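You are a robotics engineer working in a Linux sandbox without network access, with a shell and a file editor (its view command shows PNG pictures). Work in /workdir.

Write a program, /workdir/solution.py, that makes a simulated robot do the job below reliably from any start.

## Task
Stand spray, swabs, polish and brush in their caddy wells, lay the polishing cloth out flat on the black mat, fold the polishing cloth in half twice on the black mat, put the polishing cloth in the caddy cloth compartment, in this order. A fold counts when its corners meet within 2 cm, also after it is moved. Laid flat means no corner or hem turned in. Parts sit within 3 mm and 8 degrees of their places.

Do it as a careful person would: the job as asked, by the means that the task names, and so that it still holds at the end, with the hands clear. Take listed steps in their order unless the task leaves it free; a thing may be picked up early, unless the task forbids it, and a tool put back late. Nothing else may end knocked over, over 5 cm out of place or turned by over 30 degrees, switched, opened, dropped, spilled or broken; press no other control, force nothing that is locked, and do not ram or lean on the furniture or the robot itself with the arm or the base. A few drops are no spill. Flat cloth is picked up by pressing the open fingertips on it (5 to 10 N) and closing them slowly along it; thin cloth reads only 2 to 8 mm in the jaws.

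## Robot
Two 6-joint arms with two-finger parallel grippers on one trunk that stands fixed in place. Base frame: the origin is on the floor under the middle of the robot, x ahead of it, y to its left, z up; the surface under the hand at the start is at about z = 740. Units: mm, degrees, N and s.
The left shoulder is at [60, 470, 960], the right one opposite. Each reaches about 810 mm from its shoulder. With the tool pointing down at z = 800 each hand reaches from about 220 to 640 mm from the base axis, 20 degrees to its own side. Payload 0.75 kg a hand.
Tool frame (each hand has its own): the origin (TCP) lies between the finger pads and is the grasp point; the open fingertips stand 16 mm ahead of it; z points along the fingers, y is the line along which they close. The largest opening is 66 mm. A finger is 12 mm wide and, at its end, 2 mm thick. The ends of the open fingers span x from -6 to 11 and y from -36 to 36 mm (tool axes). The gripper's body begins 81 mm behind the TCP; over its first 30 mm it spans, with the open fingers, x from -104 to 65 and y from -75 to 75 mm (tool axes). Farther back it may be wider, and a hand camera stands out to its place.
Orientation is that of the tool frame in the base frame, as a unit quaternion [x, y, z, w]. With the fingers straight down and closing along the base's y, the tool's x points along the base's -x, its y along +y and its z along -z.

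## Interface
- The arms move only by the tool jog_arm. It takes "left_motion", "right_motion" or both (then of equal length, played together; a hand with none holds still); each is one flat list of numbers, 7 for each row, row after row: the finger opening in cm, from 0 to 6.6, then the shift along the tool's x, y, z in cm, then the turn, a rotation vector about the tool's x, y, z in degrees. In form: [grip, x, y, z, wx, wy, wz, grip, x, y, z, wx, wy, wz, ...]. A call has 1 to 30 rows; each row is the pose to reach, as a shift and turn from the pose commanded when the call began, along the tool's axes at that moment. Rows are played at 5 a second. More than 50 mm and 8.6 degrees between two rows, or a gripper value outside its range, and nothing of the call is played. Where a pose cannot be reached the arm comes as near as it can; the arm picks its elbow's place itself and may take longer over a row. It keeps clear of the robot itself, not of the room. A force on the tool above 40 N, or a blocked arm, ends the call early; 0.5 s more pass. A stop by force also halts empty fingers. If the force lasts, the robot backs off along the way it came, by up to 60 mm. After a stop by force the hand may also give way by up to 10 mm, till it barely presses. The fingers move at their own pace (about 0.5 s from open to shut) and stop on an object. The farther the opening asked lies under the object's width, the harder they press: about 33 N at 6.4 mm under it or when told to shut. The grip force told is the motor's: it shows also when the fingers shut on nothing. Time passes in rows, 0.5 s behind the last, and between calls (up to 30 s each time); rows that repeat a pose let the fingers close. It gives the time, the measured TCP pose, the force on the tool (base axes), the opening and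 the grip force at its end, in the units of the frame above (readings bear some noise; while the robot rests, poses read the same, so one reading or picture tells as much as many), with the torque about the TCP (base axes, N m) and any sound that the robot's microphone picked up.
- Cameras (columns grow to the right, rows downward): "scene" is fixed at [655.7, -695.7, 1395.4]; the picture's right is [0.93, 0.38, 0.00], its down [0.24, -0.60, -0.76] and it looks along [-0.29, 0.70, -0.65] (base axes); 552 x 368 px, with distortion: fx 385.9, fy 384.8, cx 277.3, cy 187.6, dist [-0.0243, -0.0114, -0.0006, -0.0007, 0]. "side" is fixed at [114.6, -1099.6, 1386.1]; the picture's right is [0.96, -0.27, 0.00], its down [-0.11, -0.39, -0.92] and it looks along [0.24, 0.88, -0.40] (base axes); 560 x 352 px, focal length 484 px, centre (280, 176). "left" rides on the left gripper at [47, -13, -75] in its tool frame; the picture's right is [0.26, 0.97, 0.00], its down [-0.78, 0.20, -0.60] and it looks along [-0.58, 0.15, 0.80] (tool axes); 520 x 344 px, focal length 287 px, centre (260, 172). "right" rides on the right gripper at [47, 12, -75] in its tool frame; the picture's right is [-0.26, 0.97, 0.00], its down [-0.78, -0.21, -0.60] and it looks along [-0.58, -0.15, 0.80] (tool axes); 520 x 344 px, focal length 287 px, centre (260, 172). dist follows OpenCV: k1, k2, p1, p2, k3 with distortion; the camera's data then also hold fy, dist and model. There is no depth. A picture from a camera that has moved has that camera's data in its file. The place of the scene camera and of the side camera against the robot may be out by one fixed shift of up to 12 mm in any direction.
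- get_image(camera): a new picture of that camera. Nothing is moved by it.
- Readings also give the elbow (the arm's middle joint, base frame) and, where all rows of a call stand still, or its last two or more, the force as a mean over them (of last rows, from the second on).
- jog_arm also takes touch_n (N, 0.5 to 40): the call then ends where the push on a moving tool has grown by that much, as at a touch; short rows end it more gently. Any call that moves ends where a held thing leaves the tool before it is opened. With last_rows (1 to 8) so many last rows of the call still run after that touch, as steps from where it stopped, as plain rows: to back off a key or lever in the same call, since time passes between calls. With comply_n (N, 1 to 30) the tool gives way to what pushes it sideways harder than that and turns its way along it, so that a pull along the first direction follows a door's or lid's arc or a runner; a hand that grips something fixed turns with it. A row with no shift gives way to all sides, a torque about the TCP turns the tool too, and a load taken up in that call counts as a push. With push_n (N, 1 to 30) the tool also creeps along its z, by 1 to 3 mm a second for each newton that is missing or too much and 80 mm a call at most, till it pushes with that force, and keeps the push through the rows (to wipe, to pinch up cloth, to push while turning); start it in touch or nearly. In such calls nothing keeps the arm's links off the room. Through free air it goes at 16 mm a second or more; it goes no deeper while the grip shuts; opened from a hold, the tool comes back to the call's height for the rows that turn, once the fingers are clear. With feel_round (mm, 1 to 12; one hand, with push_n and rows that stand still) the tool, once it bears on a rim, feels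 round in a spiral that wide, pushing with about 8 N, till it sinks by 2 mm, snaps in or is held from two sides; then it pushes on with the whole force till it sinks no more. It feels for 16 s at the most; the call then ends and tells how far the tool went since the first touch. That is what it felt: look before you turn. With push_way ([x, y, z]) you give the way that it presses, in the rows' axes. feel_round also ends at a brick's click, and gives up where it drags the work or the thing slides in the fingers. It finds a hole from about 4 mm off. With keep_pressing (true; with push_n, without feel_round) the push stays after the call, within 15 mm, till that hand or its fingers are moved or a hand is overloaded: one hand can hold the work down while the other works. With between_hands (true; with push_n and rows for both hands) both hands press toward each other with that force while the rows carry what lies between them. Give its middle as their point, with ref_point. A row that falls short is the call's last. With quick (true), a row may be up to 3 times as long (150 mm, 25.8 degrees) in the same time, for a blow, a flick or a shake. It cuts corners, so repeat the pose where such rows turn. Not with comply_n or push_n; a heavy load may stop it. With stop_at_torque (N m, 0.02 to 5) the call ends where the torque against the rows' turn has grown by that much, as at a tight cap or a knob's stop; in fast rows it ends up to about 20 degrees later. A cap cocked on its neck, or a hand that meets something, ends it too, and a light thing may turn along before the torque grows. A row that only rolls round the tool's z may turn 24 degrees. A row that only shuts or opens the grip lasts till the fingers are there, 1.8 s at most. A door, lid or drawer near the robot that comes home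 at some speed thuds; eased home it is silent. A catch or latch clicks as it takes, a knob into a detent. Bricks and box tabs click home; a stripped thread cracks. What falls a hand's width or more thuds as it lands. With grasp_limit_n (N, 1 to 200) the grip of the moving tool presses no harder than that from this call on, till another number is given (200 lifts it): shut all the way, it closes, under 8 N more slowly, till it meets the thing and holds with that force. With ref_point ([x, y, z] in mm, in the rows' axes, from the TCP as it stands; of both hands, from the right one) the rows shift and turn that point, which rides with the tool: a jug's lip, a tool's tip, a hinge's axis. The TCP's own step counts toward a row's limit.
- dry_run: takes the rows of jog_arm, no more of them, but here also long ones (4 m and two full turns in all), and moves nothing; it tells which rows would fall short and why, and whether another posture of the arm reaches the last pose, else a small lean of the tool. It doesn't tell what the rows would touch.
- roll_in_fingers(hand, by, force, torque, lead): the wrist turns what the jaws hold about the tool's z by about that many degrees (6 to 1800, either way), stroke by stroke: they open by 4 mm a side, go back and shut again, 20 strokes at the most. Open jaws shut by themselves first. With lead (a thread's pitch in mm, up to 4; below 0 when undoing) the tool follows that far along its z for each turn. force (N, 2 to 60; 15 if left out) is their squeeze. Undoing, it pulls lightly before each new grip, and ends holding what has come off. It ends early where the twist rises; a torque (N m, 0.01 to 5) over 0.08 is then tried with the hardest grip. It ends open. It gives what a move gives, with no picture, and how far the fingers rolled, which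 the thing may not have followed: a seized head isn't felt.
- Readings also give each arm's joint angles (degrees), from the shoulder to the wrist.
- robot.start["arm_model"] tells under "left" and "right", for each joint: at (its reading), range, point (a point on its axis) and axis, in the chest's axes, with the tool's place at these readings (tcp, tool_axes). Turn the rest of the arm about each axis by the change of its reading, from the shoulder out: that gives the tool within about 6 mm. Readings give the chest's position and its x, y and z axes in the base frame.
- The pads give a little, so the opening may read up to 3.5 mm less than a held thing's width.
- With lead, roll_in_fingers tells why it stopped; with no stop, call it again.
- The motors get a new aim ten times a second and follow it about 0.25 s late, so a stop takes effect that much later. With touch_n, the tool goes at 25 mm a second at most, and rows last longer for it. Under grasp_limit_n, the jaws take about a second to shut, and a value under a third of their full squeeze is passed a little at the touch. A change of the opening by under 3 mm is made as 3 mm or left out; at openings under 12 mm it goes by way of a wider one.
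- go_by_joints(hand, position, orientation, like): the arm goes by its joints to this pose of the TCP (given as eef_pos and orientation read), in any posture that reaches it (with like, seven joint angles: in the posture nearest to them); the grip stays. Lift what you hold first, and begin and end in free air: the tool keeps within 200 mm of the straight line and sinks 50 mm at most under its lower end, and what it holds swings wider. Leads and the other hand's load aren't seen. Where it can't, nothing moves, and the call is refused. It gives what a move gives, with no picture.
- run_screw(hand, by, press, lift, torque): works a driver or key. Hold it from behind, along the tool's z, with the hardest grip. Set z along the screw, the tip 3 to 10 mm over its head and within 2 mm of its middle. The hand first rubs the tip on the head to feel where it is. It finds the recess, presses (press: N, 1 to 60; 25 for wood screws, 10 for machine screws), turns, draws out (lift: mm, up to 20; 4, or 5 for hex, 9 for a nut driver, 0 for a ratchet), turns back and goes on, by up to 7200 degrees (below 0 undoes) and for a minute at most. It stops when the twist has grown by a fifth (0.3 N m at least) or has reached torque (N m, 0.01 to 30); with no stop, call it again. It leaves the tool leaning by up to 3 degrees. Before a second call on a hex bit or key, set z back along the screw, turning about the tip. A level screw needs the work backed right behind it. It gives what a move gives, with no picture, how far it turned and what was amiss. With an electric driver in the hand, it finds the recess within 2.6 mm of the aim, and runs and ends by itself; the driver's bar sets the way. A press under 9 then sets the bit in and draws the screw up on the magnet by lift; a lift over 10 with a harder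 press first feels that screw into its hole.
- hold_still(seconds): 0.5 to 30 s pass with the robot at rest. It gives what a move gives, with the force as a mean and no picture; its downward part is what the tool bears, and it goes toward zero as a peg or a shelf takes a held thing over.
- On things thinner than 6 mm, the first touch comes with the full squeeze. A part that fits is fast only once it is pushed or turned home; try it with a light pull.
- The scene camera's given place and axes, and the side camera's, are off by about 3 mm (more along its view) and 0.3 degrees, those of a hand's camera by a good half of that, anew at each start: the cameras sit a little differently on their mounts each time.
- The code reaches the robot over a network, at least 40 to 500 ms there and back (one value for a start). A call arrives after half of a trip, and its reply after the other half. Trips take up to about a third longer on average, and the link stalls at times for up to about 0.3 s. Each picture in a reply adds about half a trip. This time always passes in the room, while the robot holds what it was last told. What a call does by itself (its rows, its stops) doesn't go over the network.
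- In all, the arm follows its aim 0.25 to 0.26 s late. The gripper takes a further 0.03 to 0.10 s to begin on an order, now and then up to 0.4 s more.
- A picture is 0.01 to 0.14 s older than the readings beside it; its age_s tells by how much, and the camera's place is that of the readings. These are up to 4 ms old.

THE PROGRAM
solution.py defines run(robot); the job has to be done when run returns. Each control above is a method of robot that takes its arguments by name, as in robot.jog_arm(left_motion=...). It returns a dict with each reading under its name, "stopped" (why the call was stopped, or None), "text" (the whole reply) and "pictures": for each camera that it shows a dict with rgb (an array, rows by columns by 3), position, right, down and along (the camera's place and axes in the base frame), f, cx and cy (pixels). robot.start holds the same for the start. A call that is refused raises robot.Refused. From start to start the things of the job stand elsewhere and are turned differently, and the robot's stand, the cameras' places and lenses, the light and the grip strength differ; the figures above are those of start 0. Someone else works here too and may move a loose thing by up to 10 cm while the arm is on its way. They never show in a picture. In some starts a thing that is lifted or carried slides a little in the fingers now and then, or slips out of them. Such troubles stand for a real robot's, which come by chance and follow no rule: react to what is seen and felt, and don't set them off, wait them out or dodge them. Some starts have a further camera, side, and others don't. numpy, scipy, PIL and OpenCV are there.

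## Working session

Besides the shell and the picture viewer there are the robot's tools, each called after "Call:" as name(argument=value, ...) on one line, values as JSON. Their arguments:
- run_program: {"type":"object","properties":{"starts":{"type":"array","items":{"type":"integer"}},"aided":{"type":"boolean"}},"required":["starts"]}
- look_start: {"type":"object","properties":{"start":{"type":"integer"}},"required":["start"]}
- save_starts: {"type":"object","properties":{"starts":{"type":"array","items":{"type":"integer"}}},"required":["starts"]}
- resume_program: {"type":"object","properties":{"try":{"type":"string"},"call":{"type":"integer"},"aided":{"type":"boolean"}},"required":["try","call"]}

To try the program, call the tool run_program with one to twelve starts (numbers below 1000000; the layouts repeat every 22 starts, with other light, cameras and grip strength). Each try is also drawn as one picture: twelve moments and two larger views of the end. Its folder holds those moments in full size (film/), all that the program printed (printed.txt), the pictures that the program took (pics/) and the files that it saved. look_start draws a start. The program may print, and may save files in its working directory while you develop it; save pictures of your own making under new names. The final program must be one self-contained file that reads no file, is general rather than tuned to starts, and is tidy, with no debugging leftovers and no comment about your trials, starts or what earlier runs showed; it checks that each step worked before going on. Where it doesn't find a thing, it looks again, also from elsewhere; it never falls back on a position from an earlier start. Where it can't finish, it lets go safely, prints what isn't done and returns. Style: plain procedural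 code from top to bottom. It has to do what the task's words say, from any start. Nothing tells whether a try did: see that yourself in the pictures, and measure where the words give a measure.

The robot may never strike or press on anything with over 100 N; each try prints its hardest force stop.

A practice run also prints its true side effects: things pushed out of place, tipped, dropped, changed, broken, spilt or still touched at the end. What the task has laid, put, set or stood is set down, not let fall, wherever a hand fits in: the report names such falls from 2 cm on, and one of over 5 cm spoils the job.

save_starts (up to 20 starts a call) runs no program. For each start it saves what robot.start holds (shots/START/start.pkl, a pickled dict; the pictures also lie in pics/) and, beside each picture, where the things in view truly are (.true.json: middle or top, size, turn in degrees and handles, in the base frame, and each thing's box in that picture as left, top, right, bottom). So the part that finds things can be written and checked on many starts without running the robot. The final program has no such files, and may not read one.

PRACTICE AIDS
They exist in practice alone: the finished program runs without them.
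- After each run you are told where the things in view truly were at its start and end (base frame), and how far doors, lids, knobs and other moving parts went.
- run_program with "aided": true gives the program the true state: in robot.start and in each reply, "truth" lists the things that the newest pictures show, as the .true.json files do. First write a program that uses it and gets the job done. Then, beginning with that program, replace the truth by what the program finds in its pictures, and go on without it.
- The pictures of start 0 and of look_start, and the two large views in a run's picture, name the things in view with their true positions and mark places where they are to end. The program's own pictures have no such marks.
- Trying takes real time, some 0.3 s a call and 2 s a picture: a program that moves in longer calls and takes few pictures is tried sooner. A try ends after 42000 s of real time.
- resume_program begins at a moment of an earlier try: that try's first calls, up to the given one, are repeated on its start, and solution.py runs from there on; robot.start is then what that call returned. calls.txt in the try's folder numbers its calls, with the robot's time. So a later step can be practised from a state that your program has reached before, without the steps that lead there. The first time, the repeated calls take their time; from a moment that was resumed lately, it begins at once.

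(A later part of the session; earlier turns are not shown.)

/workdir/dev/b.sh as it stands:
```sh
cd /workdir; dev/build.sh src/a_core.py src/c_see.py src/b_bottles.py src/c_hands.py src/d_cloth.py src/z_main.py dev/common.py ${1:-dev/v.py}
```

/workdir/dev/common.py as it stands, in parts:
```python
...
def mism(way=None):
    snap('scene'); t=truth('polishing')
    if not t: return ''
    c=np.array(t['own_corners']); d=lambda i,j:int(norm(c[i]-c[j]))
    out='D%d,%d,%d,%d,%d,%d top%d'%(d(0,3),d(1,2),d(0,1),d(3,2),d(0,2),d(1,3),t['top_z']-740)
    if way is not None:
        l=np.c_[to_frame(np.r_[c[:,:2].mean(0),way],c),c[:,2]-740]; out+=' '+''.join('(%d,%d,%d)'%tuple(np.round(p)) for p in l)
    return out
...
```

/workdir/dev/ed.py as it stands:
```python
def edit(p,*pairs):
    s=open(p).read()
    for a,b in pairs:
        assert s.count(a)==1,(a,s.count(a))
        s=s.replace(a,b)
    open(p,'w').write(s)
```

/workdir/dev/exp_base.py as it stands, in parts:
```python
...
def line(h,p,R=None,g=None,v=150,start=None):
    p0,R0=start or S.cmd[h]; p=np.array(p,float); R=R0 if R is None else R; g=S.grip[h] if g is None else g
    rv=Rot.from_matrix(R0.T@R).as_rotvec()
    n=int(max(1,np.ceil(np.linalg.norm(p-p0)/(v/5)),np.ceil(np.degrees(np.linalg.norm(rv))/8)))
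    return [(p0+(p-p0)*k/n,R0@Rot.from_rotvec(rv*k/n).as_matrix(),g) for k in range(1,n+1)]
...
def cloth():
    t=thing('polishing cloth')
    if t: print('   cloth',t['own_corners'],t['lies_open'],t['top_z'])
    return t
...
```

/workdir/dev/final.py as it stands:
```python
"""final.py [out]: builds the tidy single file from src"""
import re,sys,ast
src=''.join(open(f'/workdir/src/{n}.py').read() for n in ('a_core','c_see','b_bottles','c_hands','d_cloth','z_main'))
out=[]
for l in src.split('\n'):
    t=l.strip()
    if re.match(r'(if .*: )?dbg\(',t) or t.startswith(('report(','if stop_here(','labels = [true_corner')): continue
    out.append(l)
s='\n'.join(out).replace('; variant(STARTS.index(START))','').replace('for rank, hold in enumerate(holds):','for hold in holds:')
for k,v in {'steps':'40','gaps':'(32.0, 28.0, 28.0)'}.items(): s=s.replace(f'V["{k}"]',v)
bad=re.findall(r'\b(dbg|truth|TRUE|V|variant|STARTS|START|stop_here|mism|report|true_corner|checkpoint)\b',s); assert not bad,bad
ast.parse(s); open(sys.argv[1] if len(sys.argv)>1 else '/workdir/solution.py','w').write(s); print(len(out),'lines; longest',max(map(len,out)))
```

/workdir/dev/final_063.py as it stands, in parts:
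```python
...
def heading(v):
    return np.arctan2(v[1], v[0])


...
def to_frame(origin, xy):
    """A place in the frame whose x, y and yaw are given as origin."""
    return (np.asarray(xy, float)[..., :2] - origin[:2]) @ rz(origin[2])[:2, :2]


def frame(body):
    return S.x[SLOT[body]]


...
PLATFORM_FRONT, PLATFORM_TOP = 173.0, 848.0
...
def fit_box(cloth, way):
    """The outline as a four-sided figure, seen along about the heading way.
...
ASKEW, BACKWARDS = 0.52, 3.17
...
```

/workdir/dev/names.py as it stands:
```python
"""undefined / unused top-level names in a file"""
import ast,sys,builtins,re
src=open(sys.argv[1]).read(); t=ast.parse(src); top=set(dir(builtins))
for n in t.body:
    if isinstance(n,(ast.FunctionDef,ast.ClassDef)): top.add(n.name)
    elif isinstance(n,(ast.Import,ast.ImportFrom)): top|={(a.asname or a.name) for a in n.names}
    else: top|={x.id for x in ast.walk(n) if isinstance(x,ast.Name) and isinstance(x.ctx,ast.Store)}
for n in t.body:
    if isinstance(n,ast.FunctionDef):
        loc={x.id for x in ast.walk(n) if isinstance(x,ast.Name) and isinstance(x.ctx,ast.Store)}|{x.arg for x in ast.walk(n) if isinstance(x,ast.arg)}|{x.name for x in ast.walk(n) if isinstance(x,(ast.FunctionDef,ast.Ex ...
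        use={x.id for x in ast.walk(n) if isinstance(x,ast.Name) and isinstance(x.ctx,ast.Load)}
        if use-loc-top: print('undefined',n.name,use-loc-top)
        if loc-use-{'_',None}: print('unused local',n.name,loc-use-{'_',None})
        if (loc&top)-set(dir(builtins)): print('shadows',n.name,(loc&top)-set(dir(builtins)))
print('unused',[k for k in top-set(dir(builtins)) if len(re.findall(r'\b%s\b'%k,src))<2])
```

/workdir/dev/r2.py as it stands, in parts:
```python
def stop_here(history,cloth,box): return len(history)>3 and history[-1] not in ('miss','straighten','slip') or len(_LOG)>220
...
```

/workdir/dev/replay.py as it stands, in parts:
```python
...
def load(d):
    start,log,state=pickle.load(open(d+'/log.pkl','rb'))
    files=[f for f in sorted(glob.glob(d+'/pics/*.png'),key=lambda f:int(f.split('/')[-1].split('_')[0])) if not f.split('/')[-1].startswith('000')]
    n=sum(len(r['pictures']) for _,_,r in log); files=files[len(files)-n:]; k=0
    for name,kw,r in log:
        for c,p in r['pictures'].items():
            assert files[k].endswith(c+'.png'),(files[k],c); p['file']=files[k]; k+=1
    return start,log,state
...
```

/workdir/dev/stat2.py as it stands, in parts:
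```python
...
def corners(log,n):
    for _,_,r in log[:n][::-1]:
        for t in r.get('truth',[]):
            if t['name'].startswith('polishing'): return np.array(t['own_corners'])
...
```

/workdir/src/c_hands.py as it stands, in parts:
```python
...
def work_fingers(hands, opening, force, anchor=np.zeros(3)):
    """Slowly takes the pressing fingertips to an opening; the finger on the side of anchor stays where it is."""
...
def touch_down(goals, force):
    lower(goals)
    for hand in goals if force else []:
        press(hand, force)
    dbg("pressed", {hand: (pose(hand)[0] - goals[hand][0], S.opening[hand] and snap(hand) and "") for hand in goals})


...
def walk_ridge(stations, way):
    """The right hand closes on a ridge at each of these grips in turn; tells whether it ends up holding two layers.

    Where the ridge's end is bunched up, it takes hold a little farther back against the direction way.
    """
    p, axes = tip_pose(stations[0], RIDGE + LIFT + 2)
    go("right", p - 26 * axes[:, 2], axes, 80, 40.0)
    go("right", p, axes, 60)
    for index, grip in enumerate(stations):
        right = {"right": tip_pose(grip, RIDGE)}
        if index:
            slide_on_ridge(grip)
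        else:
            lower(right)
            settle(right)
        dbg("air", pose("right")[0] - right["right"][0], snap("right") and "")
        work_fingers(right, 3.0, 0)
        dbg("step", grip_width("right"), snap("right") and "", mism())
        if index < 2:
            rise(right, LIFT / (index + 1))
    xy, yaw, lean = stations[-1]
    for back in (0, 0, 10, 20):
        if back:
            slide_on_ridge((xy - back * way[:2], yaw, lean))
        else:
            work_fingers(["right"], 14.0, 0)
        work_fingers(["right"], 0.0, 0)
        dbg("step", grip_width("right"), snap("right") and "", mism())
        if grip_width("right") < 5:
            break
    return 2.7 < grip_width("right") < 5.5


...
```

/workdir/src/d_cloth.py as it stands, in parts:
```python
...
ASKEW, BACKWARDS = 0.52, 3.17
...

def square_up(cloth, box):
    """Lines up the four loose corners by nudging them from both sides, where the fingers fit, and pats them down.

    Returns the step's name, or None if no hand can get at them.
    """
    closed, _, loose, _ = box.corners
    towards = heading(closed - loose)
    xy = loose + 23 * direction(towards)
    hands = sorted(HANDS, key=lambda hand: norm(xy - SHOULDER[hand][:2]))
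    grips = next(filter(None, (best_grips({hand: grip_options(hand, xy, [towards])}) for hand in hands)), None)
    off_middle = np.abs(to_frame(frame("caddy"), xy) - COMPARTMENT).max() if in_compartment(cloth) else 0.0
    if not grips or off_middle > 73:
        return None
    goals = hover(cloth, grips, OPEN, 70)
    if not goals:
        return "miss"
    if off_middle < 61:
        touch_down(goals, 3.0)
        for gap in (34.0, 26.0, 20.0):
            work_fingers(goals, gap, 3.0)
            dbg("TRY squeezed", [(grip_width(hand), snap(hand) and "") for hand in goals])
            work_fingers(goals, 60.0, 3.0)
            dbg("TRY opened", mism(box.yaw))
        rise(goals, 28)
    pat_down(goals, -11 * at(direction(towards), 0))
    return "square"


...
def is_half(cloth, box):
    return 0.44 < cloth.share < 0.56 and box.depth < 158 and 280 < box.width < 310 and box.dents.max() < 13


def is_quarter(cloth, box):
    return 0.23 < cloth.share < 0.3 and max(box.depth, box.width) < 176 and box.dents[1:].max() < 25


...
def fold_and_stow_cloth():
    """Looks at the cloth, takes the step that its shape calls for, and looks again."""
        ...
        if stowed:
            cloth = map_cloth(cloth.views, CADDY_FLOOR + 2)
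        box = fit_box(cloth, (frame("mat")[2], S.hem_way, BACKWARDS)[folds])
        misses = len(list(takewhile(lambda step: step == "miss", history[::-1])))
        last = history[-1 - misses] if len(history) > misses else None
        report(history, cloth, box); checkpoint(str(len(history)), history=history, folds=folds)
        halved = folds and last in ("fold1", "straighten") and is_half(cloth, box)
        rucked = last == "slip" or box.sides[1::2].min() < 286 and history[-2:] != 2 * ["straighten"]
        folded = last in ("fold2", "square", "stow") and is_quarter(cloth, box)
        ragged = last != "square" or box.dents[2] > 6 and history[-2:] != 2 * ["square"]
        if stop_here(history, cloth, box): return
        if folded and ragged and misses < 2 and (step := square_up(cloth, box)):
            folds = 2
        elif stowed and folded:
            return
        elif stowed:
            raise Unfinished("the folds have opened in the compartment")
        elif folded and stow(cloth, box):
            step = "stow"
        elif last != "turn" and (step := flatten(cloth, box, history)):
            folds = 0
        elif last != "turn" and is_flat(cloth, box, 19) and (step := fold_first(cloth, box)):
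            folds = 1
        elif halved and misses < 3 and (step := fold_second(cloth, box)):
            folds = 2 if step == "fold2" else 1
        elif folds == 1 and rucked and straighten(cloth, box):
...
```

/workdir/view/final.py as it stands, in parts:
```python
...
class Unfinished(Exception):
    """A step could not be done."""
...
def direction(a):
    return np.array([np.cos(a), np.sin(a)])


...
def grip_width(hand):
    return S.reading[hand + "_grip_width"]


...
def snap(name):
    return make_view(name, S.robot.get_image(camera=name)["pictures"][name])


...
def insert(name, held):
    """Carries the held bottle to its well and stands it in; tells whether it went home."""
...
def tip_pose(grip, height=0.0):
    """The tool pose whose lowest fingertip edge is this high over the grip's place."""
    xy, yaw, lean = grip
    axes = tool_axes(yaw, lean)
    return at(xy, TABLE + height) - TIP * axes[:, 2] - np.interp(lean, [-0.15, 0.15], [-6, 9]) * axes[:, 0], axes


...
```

View /workdir/view/x.png

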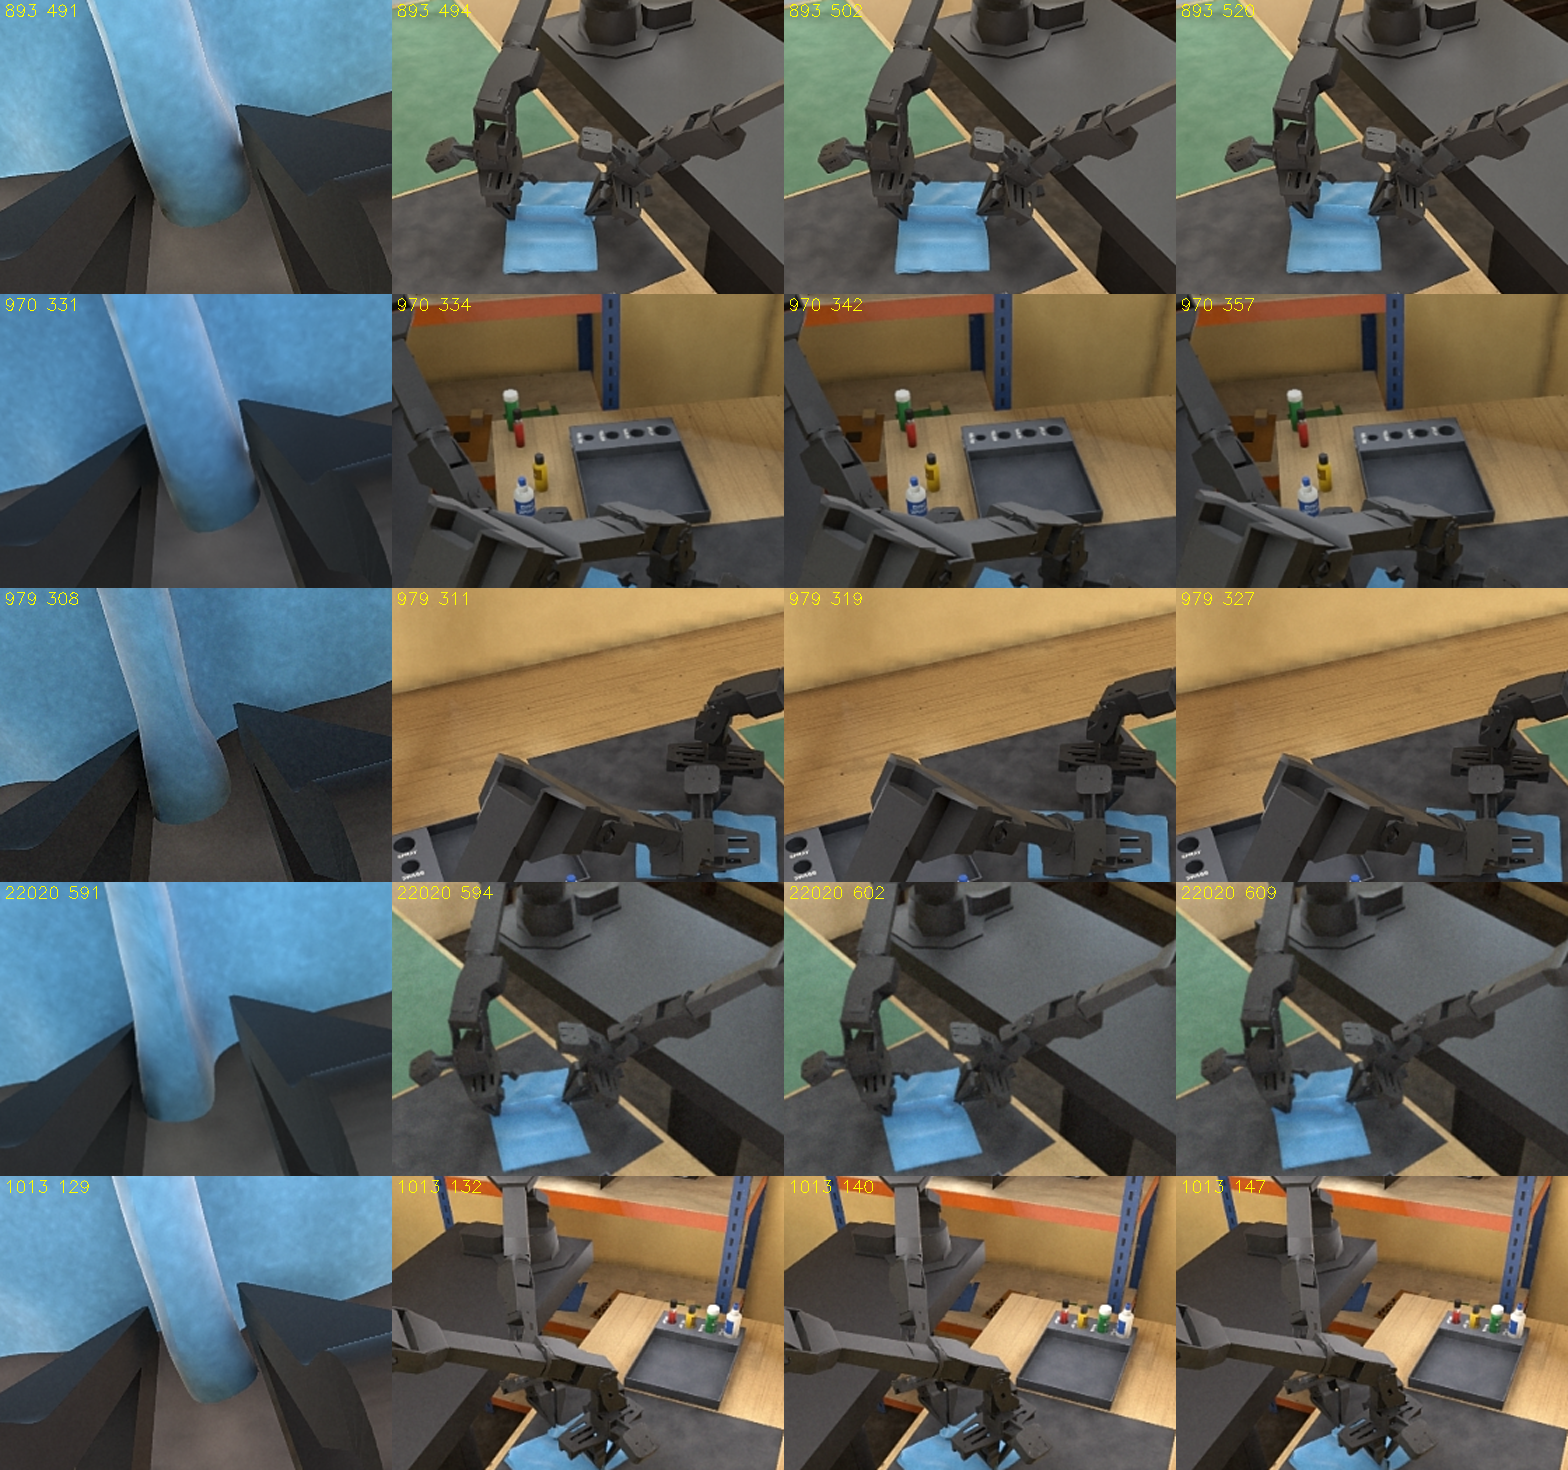

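```bash
cd /workdir && grep -h "SEE" runs/052_start22020/dbg.txt | cut -c1-260 | tail -5; python3 - <<'E'
import glob,re
for f in sorted(glob.glob('runs/0[4-5]*/dbg.txt')):
    seq=[]
    for l in open(f):
        if '] SEE' in l:
            w=l[l.index(']')+2:].split(); D=re.search(r'D(\d+),(\d+),(\d+),(\d+),(\d+),(\d+)',l)
            d=[int(x) for x in D.groups()] if D else []
            seq.append((w[1],w[3],(str(max(d)) if max(d)<100 else f'{d[0]},{d[1]}') if d else ''))
    names=[s[0] for s in seq]
    ks=[i for i,n in enumerate(names) if n in('slip','unfold')]
    if ks and int(f[5:8])>=43: print(f[5:-8].replace('start',''),' '.join(f'{a}:{b}:{c}' for a,b,c in seq[max(ks[0]-1,0):])[:330])
E
```

```text
[640 t788] SEE fold2 s0.26 158x153 S144,141,146,143 d5,13,8,5 h6 o0.25 D10,9,7,3,13,7 top24 (-5,5,3)(-2,1,8)(5,-4,5)(2,-2,3) | 192.53 [-108.5   44.5] ([[335, -133, 743], [331, -130, 748], [323, -127, 745], [326, -128, 743]], 0.25, 764.0)
[679 t838] SEE square s0.26 159x151 S144,143,147,145 d4,11,3,5 h4 o0.25 D7,7,5,3,10,5 top20 (-4,3,4)(-2,0,7)(5,-3,4)(2,-1,3) | 192.06 [-105.9   46.2] ([[336, -131, 744], [333, -128, 747], [326, -127, 744], [329, -128, 743]], 0.25, 760.0)
[715 t887] SEE stow s0.26 156x155 S142,144,150,145 d10,1,7,3 h8 o0.26 D7,7,8,5,11,8 top25 (-3,5,8)(-3,-2,13)(4,-4,11)(3,0,8) | 183.29 [ 11.1 315.1] ([[444, 141, 748], [444, 148, 753], [437, 150, 751], [438, 146, 748]], 0.26, 765.0)
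[753 t939] SEE square s0.25 156x152 S145,140,147,145 d9,1,6,3 h7 o0.25 D5,6,7,3,7,7 top24 (-2,3,9)(-3,-1,15)(2,-2,11)(3,1,10) | 184.51 [ 11.2 316.2] ([[445, 143, 749], [445, 147, 755], [440, 148, 751], [440, 145, 750]], 0.25, 764.0)
[792 t996] SEE square s0.25 155x153 S146,140,145,145 d10,2,4,4 h7 o0.25 D4,10,9,5,8,10 top24 (-2,2,10)(-5,0,19)(4,-3,14)(2,1,11) | 184.86 [ 11.7 316.5] ([[446, 144, 750], [449, 147, 759], [440, 149, 754], [442, 145, 751]], 0.25, 764.0)
043_728 fold1:152x306:8,5 slip:157x290:40,18 straighten:159x309:38,16 turn:296x303:294,198 spread:290x302:281,278 draw:301x302:292,291
043_737 fold1:153x305:5,5 slip:161x270:5,6 straighten:154x304:3,5 slip:158x261:2,5 straighten:155x304:2,5 fold2:158x155:21
043_750 fold1:151x304:4,6 slip:170x273:23,19 straighten:157x301:22,18 miss:156x300:22,17 turn:153x300:7,20 spread:151x319:38,33
043_759 fold1:152x304:2,7 slip:158x290:21,21 straighten:153x302:17,17 slip:157x266:28,15 straighten:152x303:25,9
043_772 fold1:152x303:1,5 slip:165x302:78,60 straighten:167x304:78,60 turn:163x301:75,54 spread:162x303:31,16 miss:158x300:32,20
043_781 fold1:154x305:4,9 slip:162x262:3,7 straighten:160x305:3,7 turn:240x304:190,182 spread:289x302:278,270 draw:304x302:291,288 iron:300x304:294,287
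044_379 fold1:151x306:7,7 slip:159x269:4,8 straighten:154x303:3,5 fold2:160x153:10
044_386 fold2:165x160:21 unfold:281x180:245,16 miss:188x283:246,11 miss:179x270:195,15 spread:198x264:215,17
044_395 fold2:160x166:25 unfold:276x177:243,56 unfold:281x169:219,69
045_421 fold1:153x306:3,8 slip:163x267:2,13 straighten:153x305:3,9 fold2:167x154:27
045_431 fold1:153x305:3,5 slip:158x265:10,10 straighten:155x303:8,7 fold2:166x161:20
045_438 fold1:150x303:4,4 slip:155x244:5,6 straighten:154x303:3,4 slip:154x245:4,4
046_805 fold1:153x303:3,4 slip:160x251:3,6
047_852 fold1:152x304:4,12 slip:159x266:4,17 straighten:153x305:2,11 fold2:165x153:25 stow:159x157:20
048_862 fold1:154x304:3,6 slip:165x286:12,28 straighten:157x306:8,24 fold2:168x167:36
048_872 fold2:158x157:18 unfold:187x294:126,237 spread:279x305:245,214
048_878 fold1:150x303:3,10 slip:157x267:4,7 straighten:153x304:3,4 fold2:158x157:17
058_1013 slip:168x254:2,15 straighten:152x305:1,11 fold2:160x161:30
```

```bash
cd /workdir && sed -n '/^def square_up/,/^def unfold/p' runs/051_start970/solution.py | head -90; for r in 055 056 057 058 059; do d=$(ls -d runs/${r}_*); echo $d $(stat -c %y $d/calls.txt | cut -c12-19); grep -h "SEE\|TRY opened\|TRY squeezed\|TRY pat" $d/dbg.txt | cut -d'|' -f1 | cut -c1-170 | tail -14; done; stat -c '%y %n' runs/054_start1024/calls.txt; grep -h "SEE\|TRY op" runs/051_start970/dbg.txt | cut -d'|' -f1 | tail -8 | cut -c1-170
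```

```text
runs/055_start1013 00:00:00
runs/056_start1013 00:00:00
runs/057_start1013 00:00:00
runs/058_start1013 00:00:00
[23 t774] SEE slip s0.40 168x254 S141,239,149,218 d1,15,11,1 h17 o0.40 D2,15,239,252,250,240 top40 
[54 t826] SEE straighten s0.51 152x305 S142,294,149,294 d3,8,4,4 h3 o0.51 D1,11,293,298,300,292 top16 
[178 t997] SEE fold2 s0.27 160x161 S147,155,136,144 d5,6,19,6 h6 o0.27 D4,14,20,25,30,15 top24 (-6,11,2)(-1,-6,13)(11,-12,11)(-4,7,4) 
runs/059_start1024 00:00:00
[14 t585] TRY squeezed [(32.4, '')]
[16 t588] TRY opened D9,22,21,4,14,21 top21 (-4,5,1)(-7,-1,21)(7,-3,4)(4,-1,2)
[18 t590] TRY squeezed [(24.6, '')]
[20 t593] TRY opened D9,18,21,7,14,22 top21 (-4,4,1)(-7,-3,21)(7,-1,9)(4,0,2)
[22 t596] TRY squeezed [(18.9, '')]
[24 t599] TRY opened D8,18,20,7,13,21 top21 (-4,3,1)(-6,-1,21)(7,-2,7)(3,-1,1)
[42 t614] TRY patted 0.00 3.00 0.60 0 D9,13,13,3,12,13 top14 (2,-6,1)(2,-1,14)(-3,5,3)(-1,2,1) 
[59 t631] TRY patted 0.00 8.00 0.60 4 D8,13,13,4,12,13 top14 (3,-5,1)(1,-2,14)(-3,5,3)(-1,2,1) 
[76 t649] TRY patted 14.00 8.00 0.60 4 D9,13,13,3,12,13 top14 (3,-6,1)(1,-1,14)(-3,5,3)(0,3,1) 
1970-01-01 00:00:00.000000000 +0000 runs/054_start1024/calls.txt
[171 t260] SEE draw s0.99 301x301 S289,283,292,294 d9,3,3,4 h3 o0.98 D292,286,283,295,414,404 top10 
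[213 t320] SEE iron s1.00 303x302 S287,297,295,295 d6,3,2,2 h3 o0.98 D294,287,296,295,410,419 top7 
[257 t388] SEE fold1 s0.51 153x304 S146,298,147,300 d3,4,5,1 h2 o0.51 D3,6,295,297,295,296 top7 (2,147,2)(3,-148,4)(-3,-148,1)(-1,149,1) 
[388 t550] SEE fold2 s0.26 160x153 S148,134,150,142 d5,8,12,7 h7 o0.26 D14,12,21,7,22,12 top25 (-9,10,1)(-2,-8,10)(8,-4,4)(2,1,3) 
[418 t590] SEE foldQ s0.26 157x153 S147,140,145,142 d5,9,9,5 h6 o0.26 D12,11,14,4,16,10 top24 (-6,8,1)(-3,-4,9)(5,-4,1)(3,0,1) 
[453 t648] SEE stow s0.26 155x159 S141,148,153,136 d8,5,11,2 h4 o0.26 D12,8,13,5,16,9 top26 (-5,8,5)(-3,-4,11)(4,-5,7)(4,0,6) 
[483 t688] SEE foldQ s0.26 155x158 S144,148,149,134 d11,4,10,2 h5 o0.26 D10,9,12,5,14,9 top26 (-4,7,5)(-3,-3,12)(4,-5,6)(3,0,5) 
[514 t729] SEE foldV s0.26 154x159 S141,149,150,136 d10,5,9,3 h5 o0.26 D8,7,11,4,11,9 top26 (-4,6,5)(-3,-3,12)(3,-3,7)(3,1,5) 
```

```bash
cd /workdir && cat > view/f.py <<'E'
import pickle,cv2,numpy as np
exec(open('dev/final_063.py').read())
T=[]
for n in ('063_1047','063_1039','060_1036','060_1029'):
    s,c=pickle.load(open(f'view/cp_{n}.pkl','rb')); vars(S).update(s); c=c['cloth']; b=fit_box(c,BACKWARDS)
    closed,_,loose,_=b.corners; L=to_frame(np.r_[loose,heading(closed-loose)],c.edge); im=np.full((400,400,3),255,np.uint8)
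    px=lambda q:(200-q[...,::-1]*4+[0,150]).astype(np.int32)
    for k in range(-50,60,10): cv2.line(im,(0,350-4*k),(400,350-4*k),(220,220,220)); cv2.line(im,(200+4*k,0),(200+4*k,400),(220,220,220))
    cv2.polylines(im,[px(L)],True,(200,0,0),2); cv2.circle(im,(200,350),3,(0,0,255),-1); cv2.putText(im,n+' %.1f'%b.dents[2],(4,16),0,0.55,(0,0,0),1); T.append(im); print(n,b.corners.round(),frame('mat').round(2),PLATFORM_FRONT)
cv2.imwrite('view/x.png',np.hstack(T))
E
python3 view/f.py
```

```text
063_1047 [[ 433.   36.]
 [ 282.   10.]
 [ 323. -156.]
 [ 468. -109.]] [485.58 -79.82  -0.  ] 173.0
063_1039 [[ 412.   29.]
 [ 258.   11.]
 [ 279. -157.]
 [ 434. -121.]] [ 4.1853e+02 -4.3130e+01 -2.0000e-02] 173.0
060_1036 [[ 454.   36.]
 [ 303.   -8.]
 [ 346. -151.]
 [ 494. -113.]] [ 4.9621e+02 -1.2713e+02 -1.0000e-01] 173.0
060_1029 [[ 428.   38.]
 [ 283.   -9.]
 [ 328. -152.]
 [ 476. -105.]] [ 4.7765e+02 -1.1807e+02 -6.0000e-02] 173.0
```

View /workdir/view/x.png

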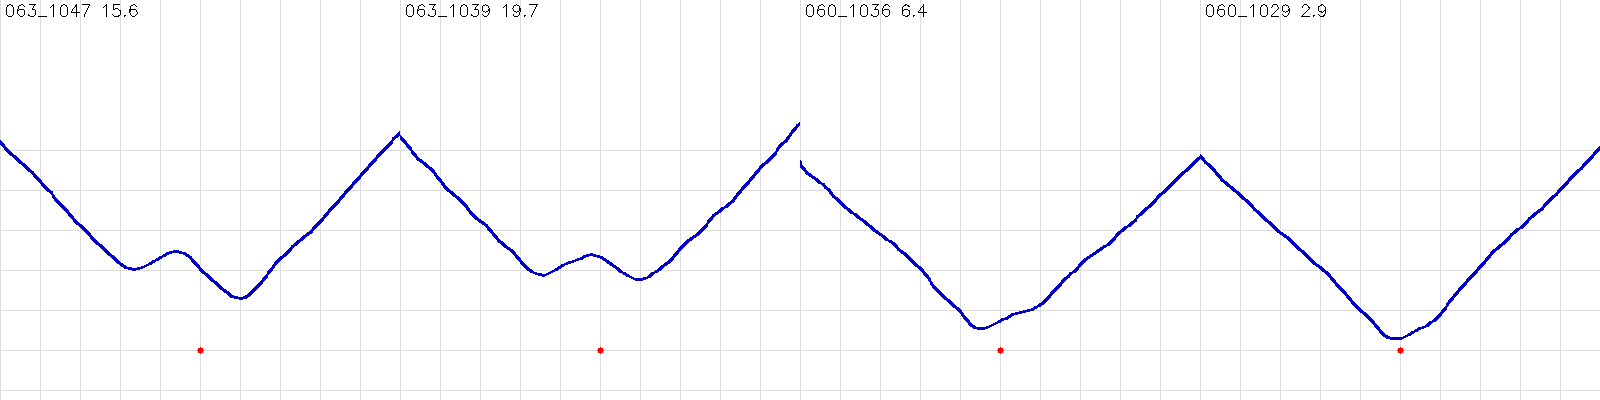

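```bash
cd /workdir && for n in c_hands d_cloth; do cp src/$n.py dev/bak_${n}_063.py; done && python3 - <<'E'
import sys; sys.path.insert(0,'dev')
from ed import edit
edit('src/c_hands.py',
("""    Where the ridge's end is bunched up, it takes hold a little farther back against the direction way.
""","""    Where the ridge is bunched up, it takes hold a little farther along the direction way, or else as little
    farther back as will do, since cloth that overhangs the grip is laid down with a pleat.
"""),
("for back in (0, 0, 10, 20):","for back in (0, 0, -6, 6, 13, 20):"),
("""        if grip_width("right") < 5:
            break""","""        if 2.7 < grip_width("right") < 5:
            break"""))
edit('src/d_cloth.py',
("def square_up(cloth, box):","def square_up(cloth, box, apart):"),
("""    Returns the step's name, or None if no hand can get at them.
""","""    Corners that lie far apart are gathered from farther in. There the fingers may stand on the hems, so they
    rise without opening again. Returns the step's name, or None if no hand can get at the corners.
"""),
("xy = loose + 23 * direction(towards)","xy = loose + (box.dents[2] + 14 if apart else 23) * direction(towards)"),
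("""        touch_down(goals, 3.0)
        for gap in (34.0, 26.0, 20.0):
            work_fingers(goals, gap, 3.0)
            dbg("TRY squeezed", [(grip_width(hand), snap(hand) and "") for hand in goals])
            work_fingers(goals, 60.0, 3.0)
            dbg("TRY opened", mism(box.yaw))
""","""        force, gaps = (6.0, [26.0]) if apart else (3.0, [34.0, 60.0, 26.0, 60.0, 20.0, 60.0])
        touch_down(goals, force)
        for gap in gaps:
            work_fingers(goals, gap, force)
"""),
("""    return "square"
""","""    return "gather" if apart else "square"
"""),
("""    return 0.44 < cloth.share < 0.56 and box.depth < 158 and 280 < box.width < 310 and box.dents.max() < 13
""",'''    """The corners meet at both ends of the open edge; the spine may bulge a little."""
    return (0.44 < cloth.share < 0.56 and box.depth < 166 and 280 < box.width < 310 and box.sides[::2].max() < 158
            and box.dents[1:3].max() < 13 and box.dents.max() < 22)
'''),
("""last in ("fold2", "square", "stow") and""","""last in ("fold2", "square", "gather", "stow") and"""),
("""        if stop_here(history, cloth, box): return
        if folded and ragged and misses < 2 and (step := square_up(cloth, box)):
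            folds = 2
        elif stowed and folded:
            return
        elif stowed:
            raise Unfinished("the folds have opened in the compartment")
""","""        apart = last == "square" and box.dents[2] > 11 and history.count("gather") < 2 + stowed
        if stop_here(history, cloth, box): return
        if folded and (ragged or apart) and misses < 2 and (step := square_up(cloth, box, apart)):
            folds = 2
        elif stowed and folded and box.dents[2] < 15:
            return
        elif stowed:
            raise Unfinished("its corners do not meet in the compartment")
"""))
edit('dev/final.py',("'steps':'40'","'steps':'24'"))
E
python3 dev/final.py && python3 dev/names.py solution.py; nproc
for s in 1031 1037 1038 1039 1040 1041 1042 1043 1044 1045 1047; do n=$(ls runs/063_start$s/pics | grep scene.png | cut -d_ -f1 | sort -n | tail -2 | tr '\n' ' '); (OMP_NUM_THREADS=1 timeout 60 python3 dev/recal2.py 063_$s $n | cut -d'[' -f1-3) & done; wait; cat dev/t_mock7.py | head -40; cat dev/t_policy.py | head -50
```

```text
2142 lines; longest 120
unused ['run']
2
063_1038 599 0.243 153 149 [8.6 0.8 6.6 1.8] [143. 140. 146. 143.] 8.3 
063_1038 639 0.24 153 149 [9.  0.9 6.  3. ] [142. 136. 147. 143.] 8.9 
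063_1040 606 0.25 156 152 [9.7 0.5 6.  3.8] [145. 142. 148. 140.] 8.0 
063_1040 646 0.252 158 152 [9.8 0.7 4.4 4.6] [147. 137. 154. 140.] 9.0 
063_1043 597 0.259 156 154 [5.9 1.8 4.5 2.3] [149. 148. 152. 140.] 2.1 
063_1043 636 0.254 154 153 [5.4 1.8 2.2 3.6] [151. 145. 149. 141.] 3.9 
063_1039 699 0.271 157 169 [ 6.7  1.1 18.5  3.6] [145. 168. 138. 140.] 8.8 
063_1039 724 0.272 157 169 [ 6.5  2.  18.5  3.9] [144. 166. 137. 141.] 8.0 
063_1044 604 0.248 157 150 [8.2 1.2 9.3 7. ] [141. 147. 144. 139.] 6.4 
063_1044 643 0.246 155 150 [8.1 0.7 4.5 6.8] [143. 138. 151. 141.] 5.7 
063_1045 596 0.258 156 152 [4.4 2.4 1.3 3.6] [151. 148. 152. 141.] 2.1 
063_1045 636 0.254 155 152 [4.7 2.8 1.1 4.9] [150. 143. 149. 143.] 2.3 
063_1031 628 0.259 156 154 [8.  3.4 1.8 3.4] [146. 149. 148. 144.] 3.0 
063_1031 670 0.25 155 151 [8.4 2.8 0.2 3.5] [148. 142. 144. 144.] 2.9 
063_1037 611 0.25 153 151 [5.5 3.3 5.3 1.8] [145. 143. 150. 139.] 2.5 
063_1037 651 0.247 154 150 [5.8 3.7 1.  1.8] [145. 142. 148. 141.] 3.5 
063_1042 611 0.233 152 146 [12.   1.3  4.   1.8] [140. 136. 144. 138.] 7.9 
063_1042 652 0.229 154 144 [12.7  2.1  0.6  3.1] [144. 129. 142. 141.] 9.6 
063_1047 665 0.273 157 170 [ 4.6  5.  19.   2.2] [143. 167. 135. 145.] 9.4 
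063_1047 690 0.273 157 170 [ 3.9  3.9 20.3  1.4] [145. 167. 136. 145.] 10.1 
063_1041 611 0.254 157 153 [9.  0.5 7.8 4.1] [145. 143. 152. 141.] 7.0 
063_1041 650 0.25 156 151 [8.6 0.4 4.9 4.9] [149. 138. 150. 141.] 8.8 
exec(open('dev/mock.py').read())
for st in (0,22,2,24,9,31,11,20):
    G={}; exec(compile(open('/workdir/solution.py').read(),'sol','exec'),G); m,T=setup(G,st); S=G['S']; print(st)
    os.getcwd=lambda:f'start{st}'
    def fm(): t=T['black mat']; S.x[30:33]=[*t['top'][:2],np.radians(t['yaw']+90)]
    c=np.array(T['polishing cloth']['own_corners'])[:,:2]; st8={'n':0}
    def see(k=None):
        global c
        if k:
            st8['n']+=1
            if st8['n']==2: return [(np.array([335.,20]),-0.9),(np.array([450.,-200]),2.0)]
            e=G['heading'](c[2]-c[3]); return [(c[3],e+.17),(c[2],e+3)]
        mt=S.x[30:33]; cy=min(0,mt[1]+45); xn=max(mt[0]-209,250)-5
        c=np.array([[xn+278,cy+139],[xn+278,cy-139],[xn,cy-139],[xn,cy+139]]); r=c.copy(); c[0]=c[3]; c[1]=c[2]; return r
    G.update(find_mat=fm,see=see,snap=lambda n:None,corners=lambda:c,truth=lambda n:{'lies_open':1},tcloth=lambda:0)
    G['_run'](m); print('  ',[o for o in G['_OUT'] if 'gap' in o or 'grips' in o], int(m.r['time_s']))
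"""t_policy.py states.pkl : draws what open_up would do"""
import sys,pickle,numpy as np,cv2,time
OUT=[]; G={'dbg':lambda *a:OUT.append(a),'V':{'taut':12}}; exec(''.join(open(f'src/{n}.py').read() for n in ('a_core','c_see','c_hands','d_cloth')),G); S=G['S']; tiles=[]; R={}
G.update(pinch=lambda c,g,*a,**k:R.update(grips=g) or True,drag_lay=lambda g,e,*a:R.update(ends=e),smooth_out=lambda e:0,carry=lambda *a:0,let_go=lambda *a,**k:R.update(ends={'x':(0,0,1.73)}),true_corner=lambda *a:'')
for d,k,last,c,cs,t,x in pickle.load(open(sys.argv[1],'rb')):
    if c.share>0.9 or (last=='hang' and k%3) or last=='stow' or (last=='fold1' and 'start3' not in d): continue
    S.x=x; G['find_corners']=lambda c:cs; R.clear(); OUT.clear(); t0=time.time()
    S.held=[G['on_mat'](25,G['best_y'](28)+y) for y in (-138,138)] if last=='spread' else list(G['fit_box'](c,-0.5).corners[::3]) if last=='fold1' else []
    try: step=G['open_up'](c,[] if last=='-' else [last],np.random.default_rng(0))
    except G['Unfinished']: step='NONE'
    h=[o for o in OUT if o[0]=='hold']; sc=0.42; im=np.zeros((180,180,3),np.uint8); P=lambda p:np.int32(90+(c.middle-np.asarray(p)[...,:2])[...,::-1]*sc)
    cv2.fillPoly(im,[P(c.edge)],(130,110,80))
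    for i,p in enumerate(t['own_corners']): cv2.putText(im,str(i),tuple(P(p)+[-3,4]),0,0.4,(80,80,255),1)
    for hand,(xy,yaw,lean) in R.get('grips',{}).items():
        u=16*G['direction'](yaw+np.pi/2); cv2.line(im,tuple(P(xy-u)),tuple(P(xy+u)),(0,255,0) if hand=='left' else (255,0,255),2)
    cv2.putText(im,f"{d.split('start')[-1]}/{k} {step} "+(f"{h[0][1]} {h[0][2]:.2f}" if h else ''),(1,10),0,0.38,(0,255,255),1)
    cv2.putText(im,' '.join('%d'%np.degrees(g[2]) for key in R for g in R[key].values()),(1,176),0,0.38,(255,255,255),1); tiles.append(im)
cols=11; tiles+=[tiles[0]*0]*(-len(tiles)%cols); print(len(tiles))
cv2.imwrite('view/a.png',np.vstack([np.hstack(tiles[i:i+cols]) for i in range(0,len(tiles),cols)]))
```

```bash
cd /workdir && cat runs/063_start1042/printed.txt; python3 - <<'E'
import sys; sys.path.insert(0,'dev')
from ed import edit
edit('src/d_cloth.py',("return 0.23 < cloth.share < 0.3","return 0.21 < cloth.share < 0.3"),("folded and box.dents[2] < 15","folded and box.dents[2] < 14"))
E
python3 dev/final.py && python3 dev/names.py solution.py && cp solution.py dev/final_064.py && diff dev/final_063.py solution.py | grep '^>' ; cat > view/f.py <<'E'
import pickle
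exec(open('solution.py').read())
def load(n):
    s,c=pickle.load(open(f'view/cp_{n}.pkl','rb')); vars(S).update(s); return c['cloth']
c=load('063_1046'); print('1046 half',is_half(c,fit_box(c,frame('mat')[2]-ASKEW)))
for n in ('063_1039','063_1047','063_1042'):
    c=load(n); log=[]
    park=loosen=touch_down=rise=pat_down=lambda *a:0; see_cloth=lambda:c; map_cloth=lambda *a:c
    hover=lambda cl,g,*a:{h:tip_pose(x) for h,x in g.items()}; work_fingers=lambda g,gap,f:log.append(int(gap))
    try: fold_and_stow_cloth(); print(n,'done',log)
    except Unfinished as e: print(n,e,log)
E
python3 view/f.py
```

```text
2142 lines; longest 120
unused ['run']
>     Where the ridge is bunched up, it takes hold a little farther along the direction way, or else as little
>     farther back as will do, since cloth that overhangs the grip is laid down with a pleat.
>     for back in (0, 0, -6, 6, 13, 20):
>         if 2.7 < grip_width("right") < 5:
> def square_up(cloth, box, apart):
>     Corners that lie far apart are gathered from farther in. There the fingers may stand on the hems, so they
>     rise without opening again. Returns the step's name, or None if no hand can get at the corners.
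>     xy = loose + (box.dents[2] + 14 if apart else 23) * direction(towards)
>         force, gaps = (6.0, [26.0]) if apart else (3.0, [34.0, 60.0, 26.0, 60.0, 20.0, 60.0])
>         touch_down(goals, force)
>         for gap in gaps:
>             work_fingers(goals, gap, force)
>     return "gather" if apart else "square"
>     """The corners meet at both ends of the open edge; the spine may bulge a little."""
>     return (0.44 < cloth.share < 0.56 and box.depth < 166 and 280 < box.width < 310 and box.sides[::2].max() < 158
>             and box.dents[1:3].max() < 13 and box.dents.max() < 22)
>     return 0.21 < cloth.share < 0.3 and max(box.depth, box.width) < 176 and box.dents[1:].max() < 25
>     for _ in range(24):
>         folded = last in ("fold2", "square", "gather", "stow") and is_quarter(cloth, box)
>         apart = last == "square" and box.dents[2] > 11 and history.count("gather") < 2 + stowed
>         if folded and (ragged or apart) and misses < 2 and (step := square_up(cloth, box, apart)):
>         elif stowed and folded and box.dents[2] < 14:
>             raise Unfinished("its corners do not meet in the compartment")
1046 half True
Traceback (most recent call last):
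  File "/workdir/view/f.py", line 10, in <module>
    try: fold_and_stow_cloth(); print(n,'done',log)
         ~~~~~~~~~~~~~~~~~~~^^
  File "<string>", line 2113, in fold_and_stow_cloth
  File "<string>", line 1822, in open_up
  File "<string>", line 780, in find_corners
ValueError: operands could not be broadcast together with shapes (0,) (437,) 
```

```bash
cd /workdir && sed -i "s|exec(open('solution.py').read())|exec(open('solution.py').read().replace('folds, history, dice = 0, [],','folds, history, dice = 2, [\"fold2\"],'))|" view/f.py && python3 view/f.py; cmp solution.py dev/final_064.py
```

```text
1046 half True
063_1039 its corners do not meet in the compartment []
063_1047 its corners do not meet in the compartment [26, 26, 26]
063_1042 done [34, 60, 26, 60, 20, 60]
```

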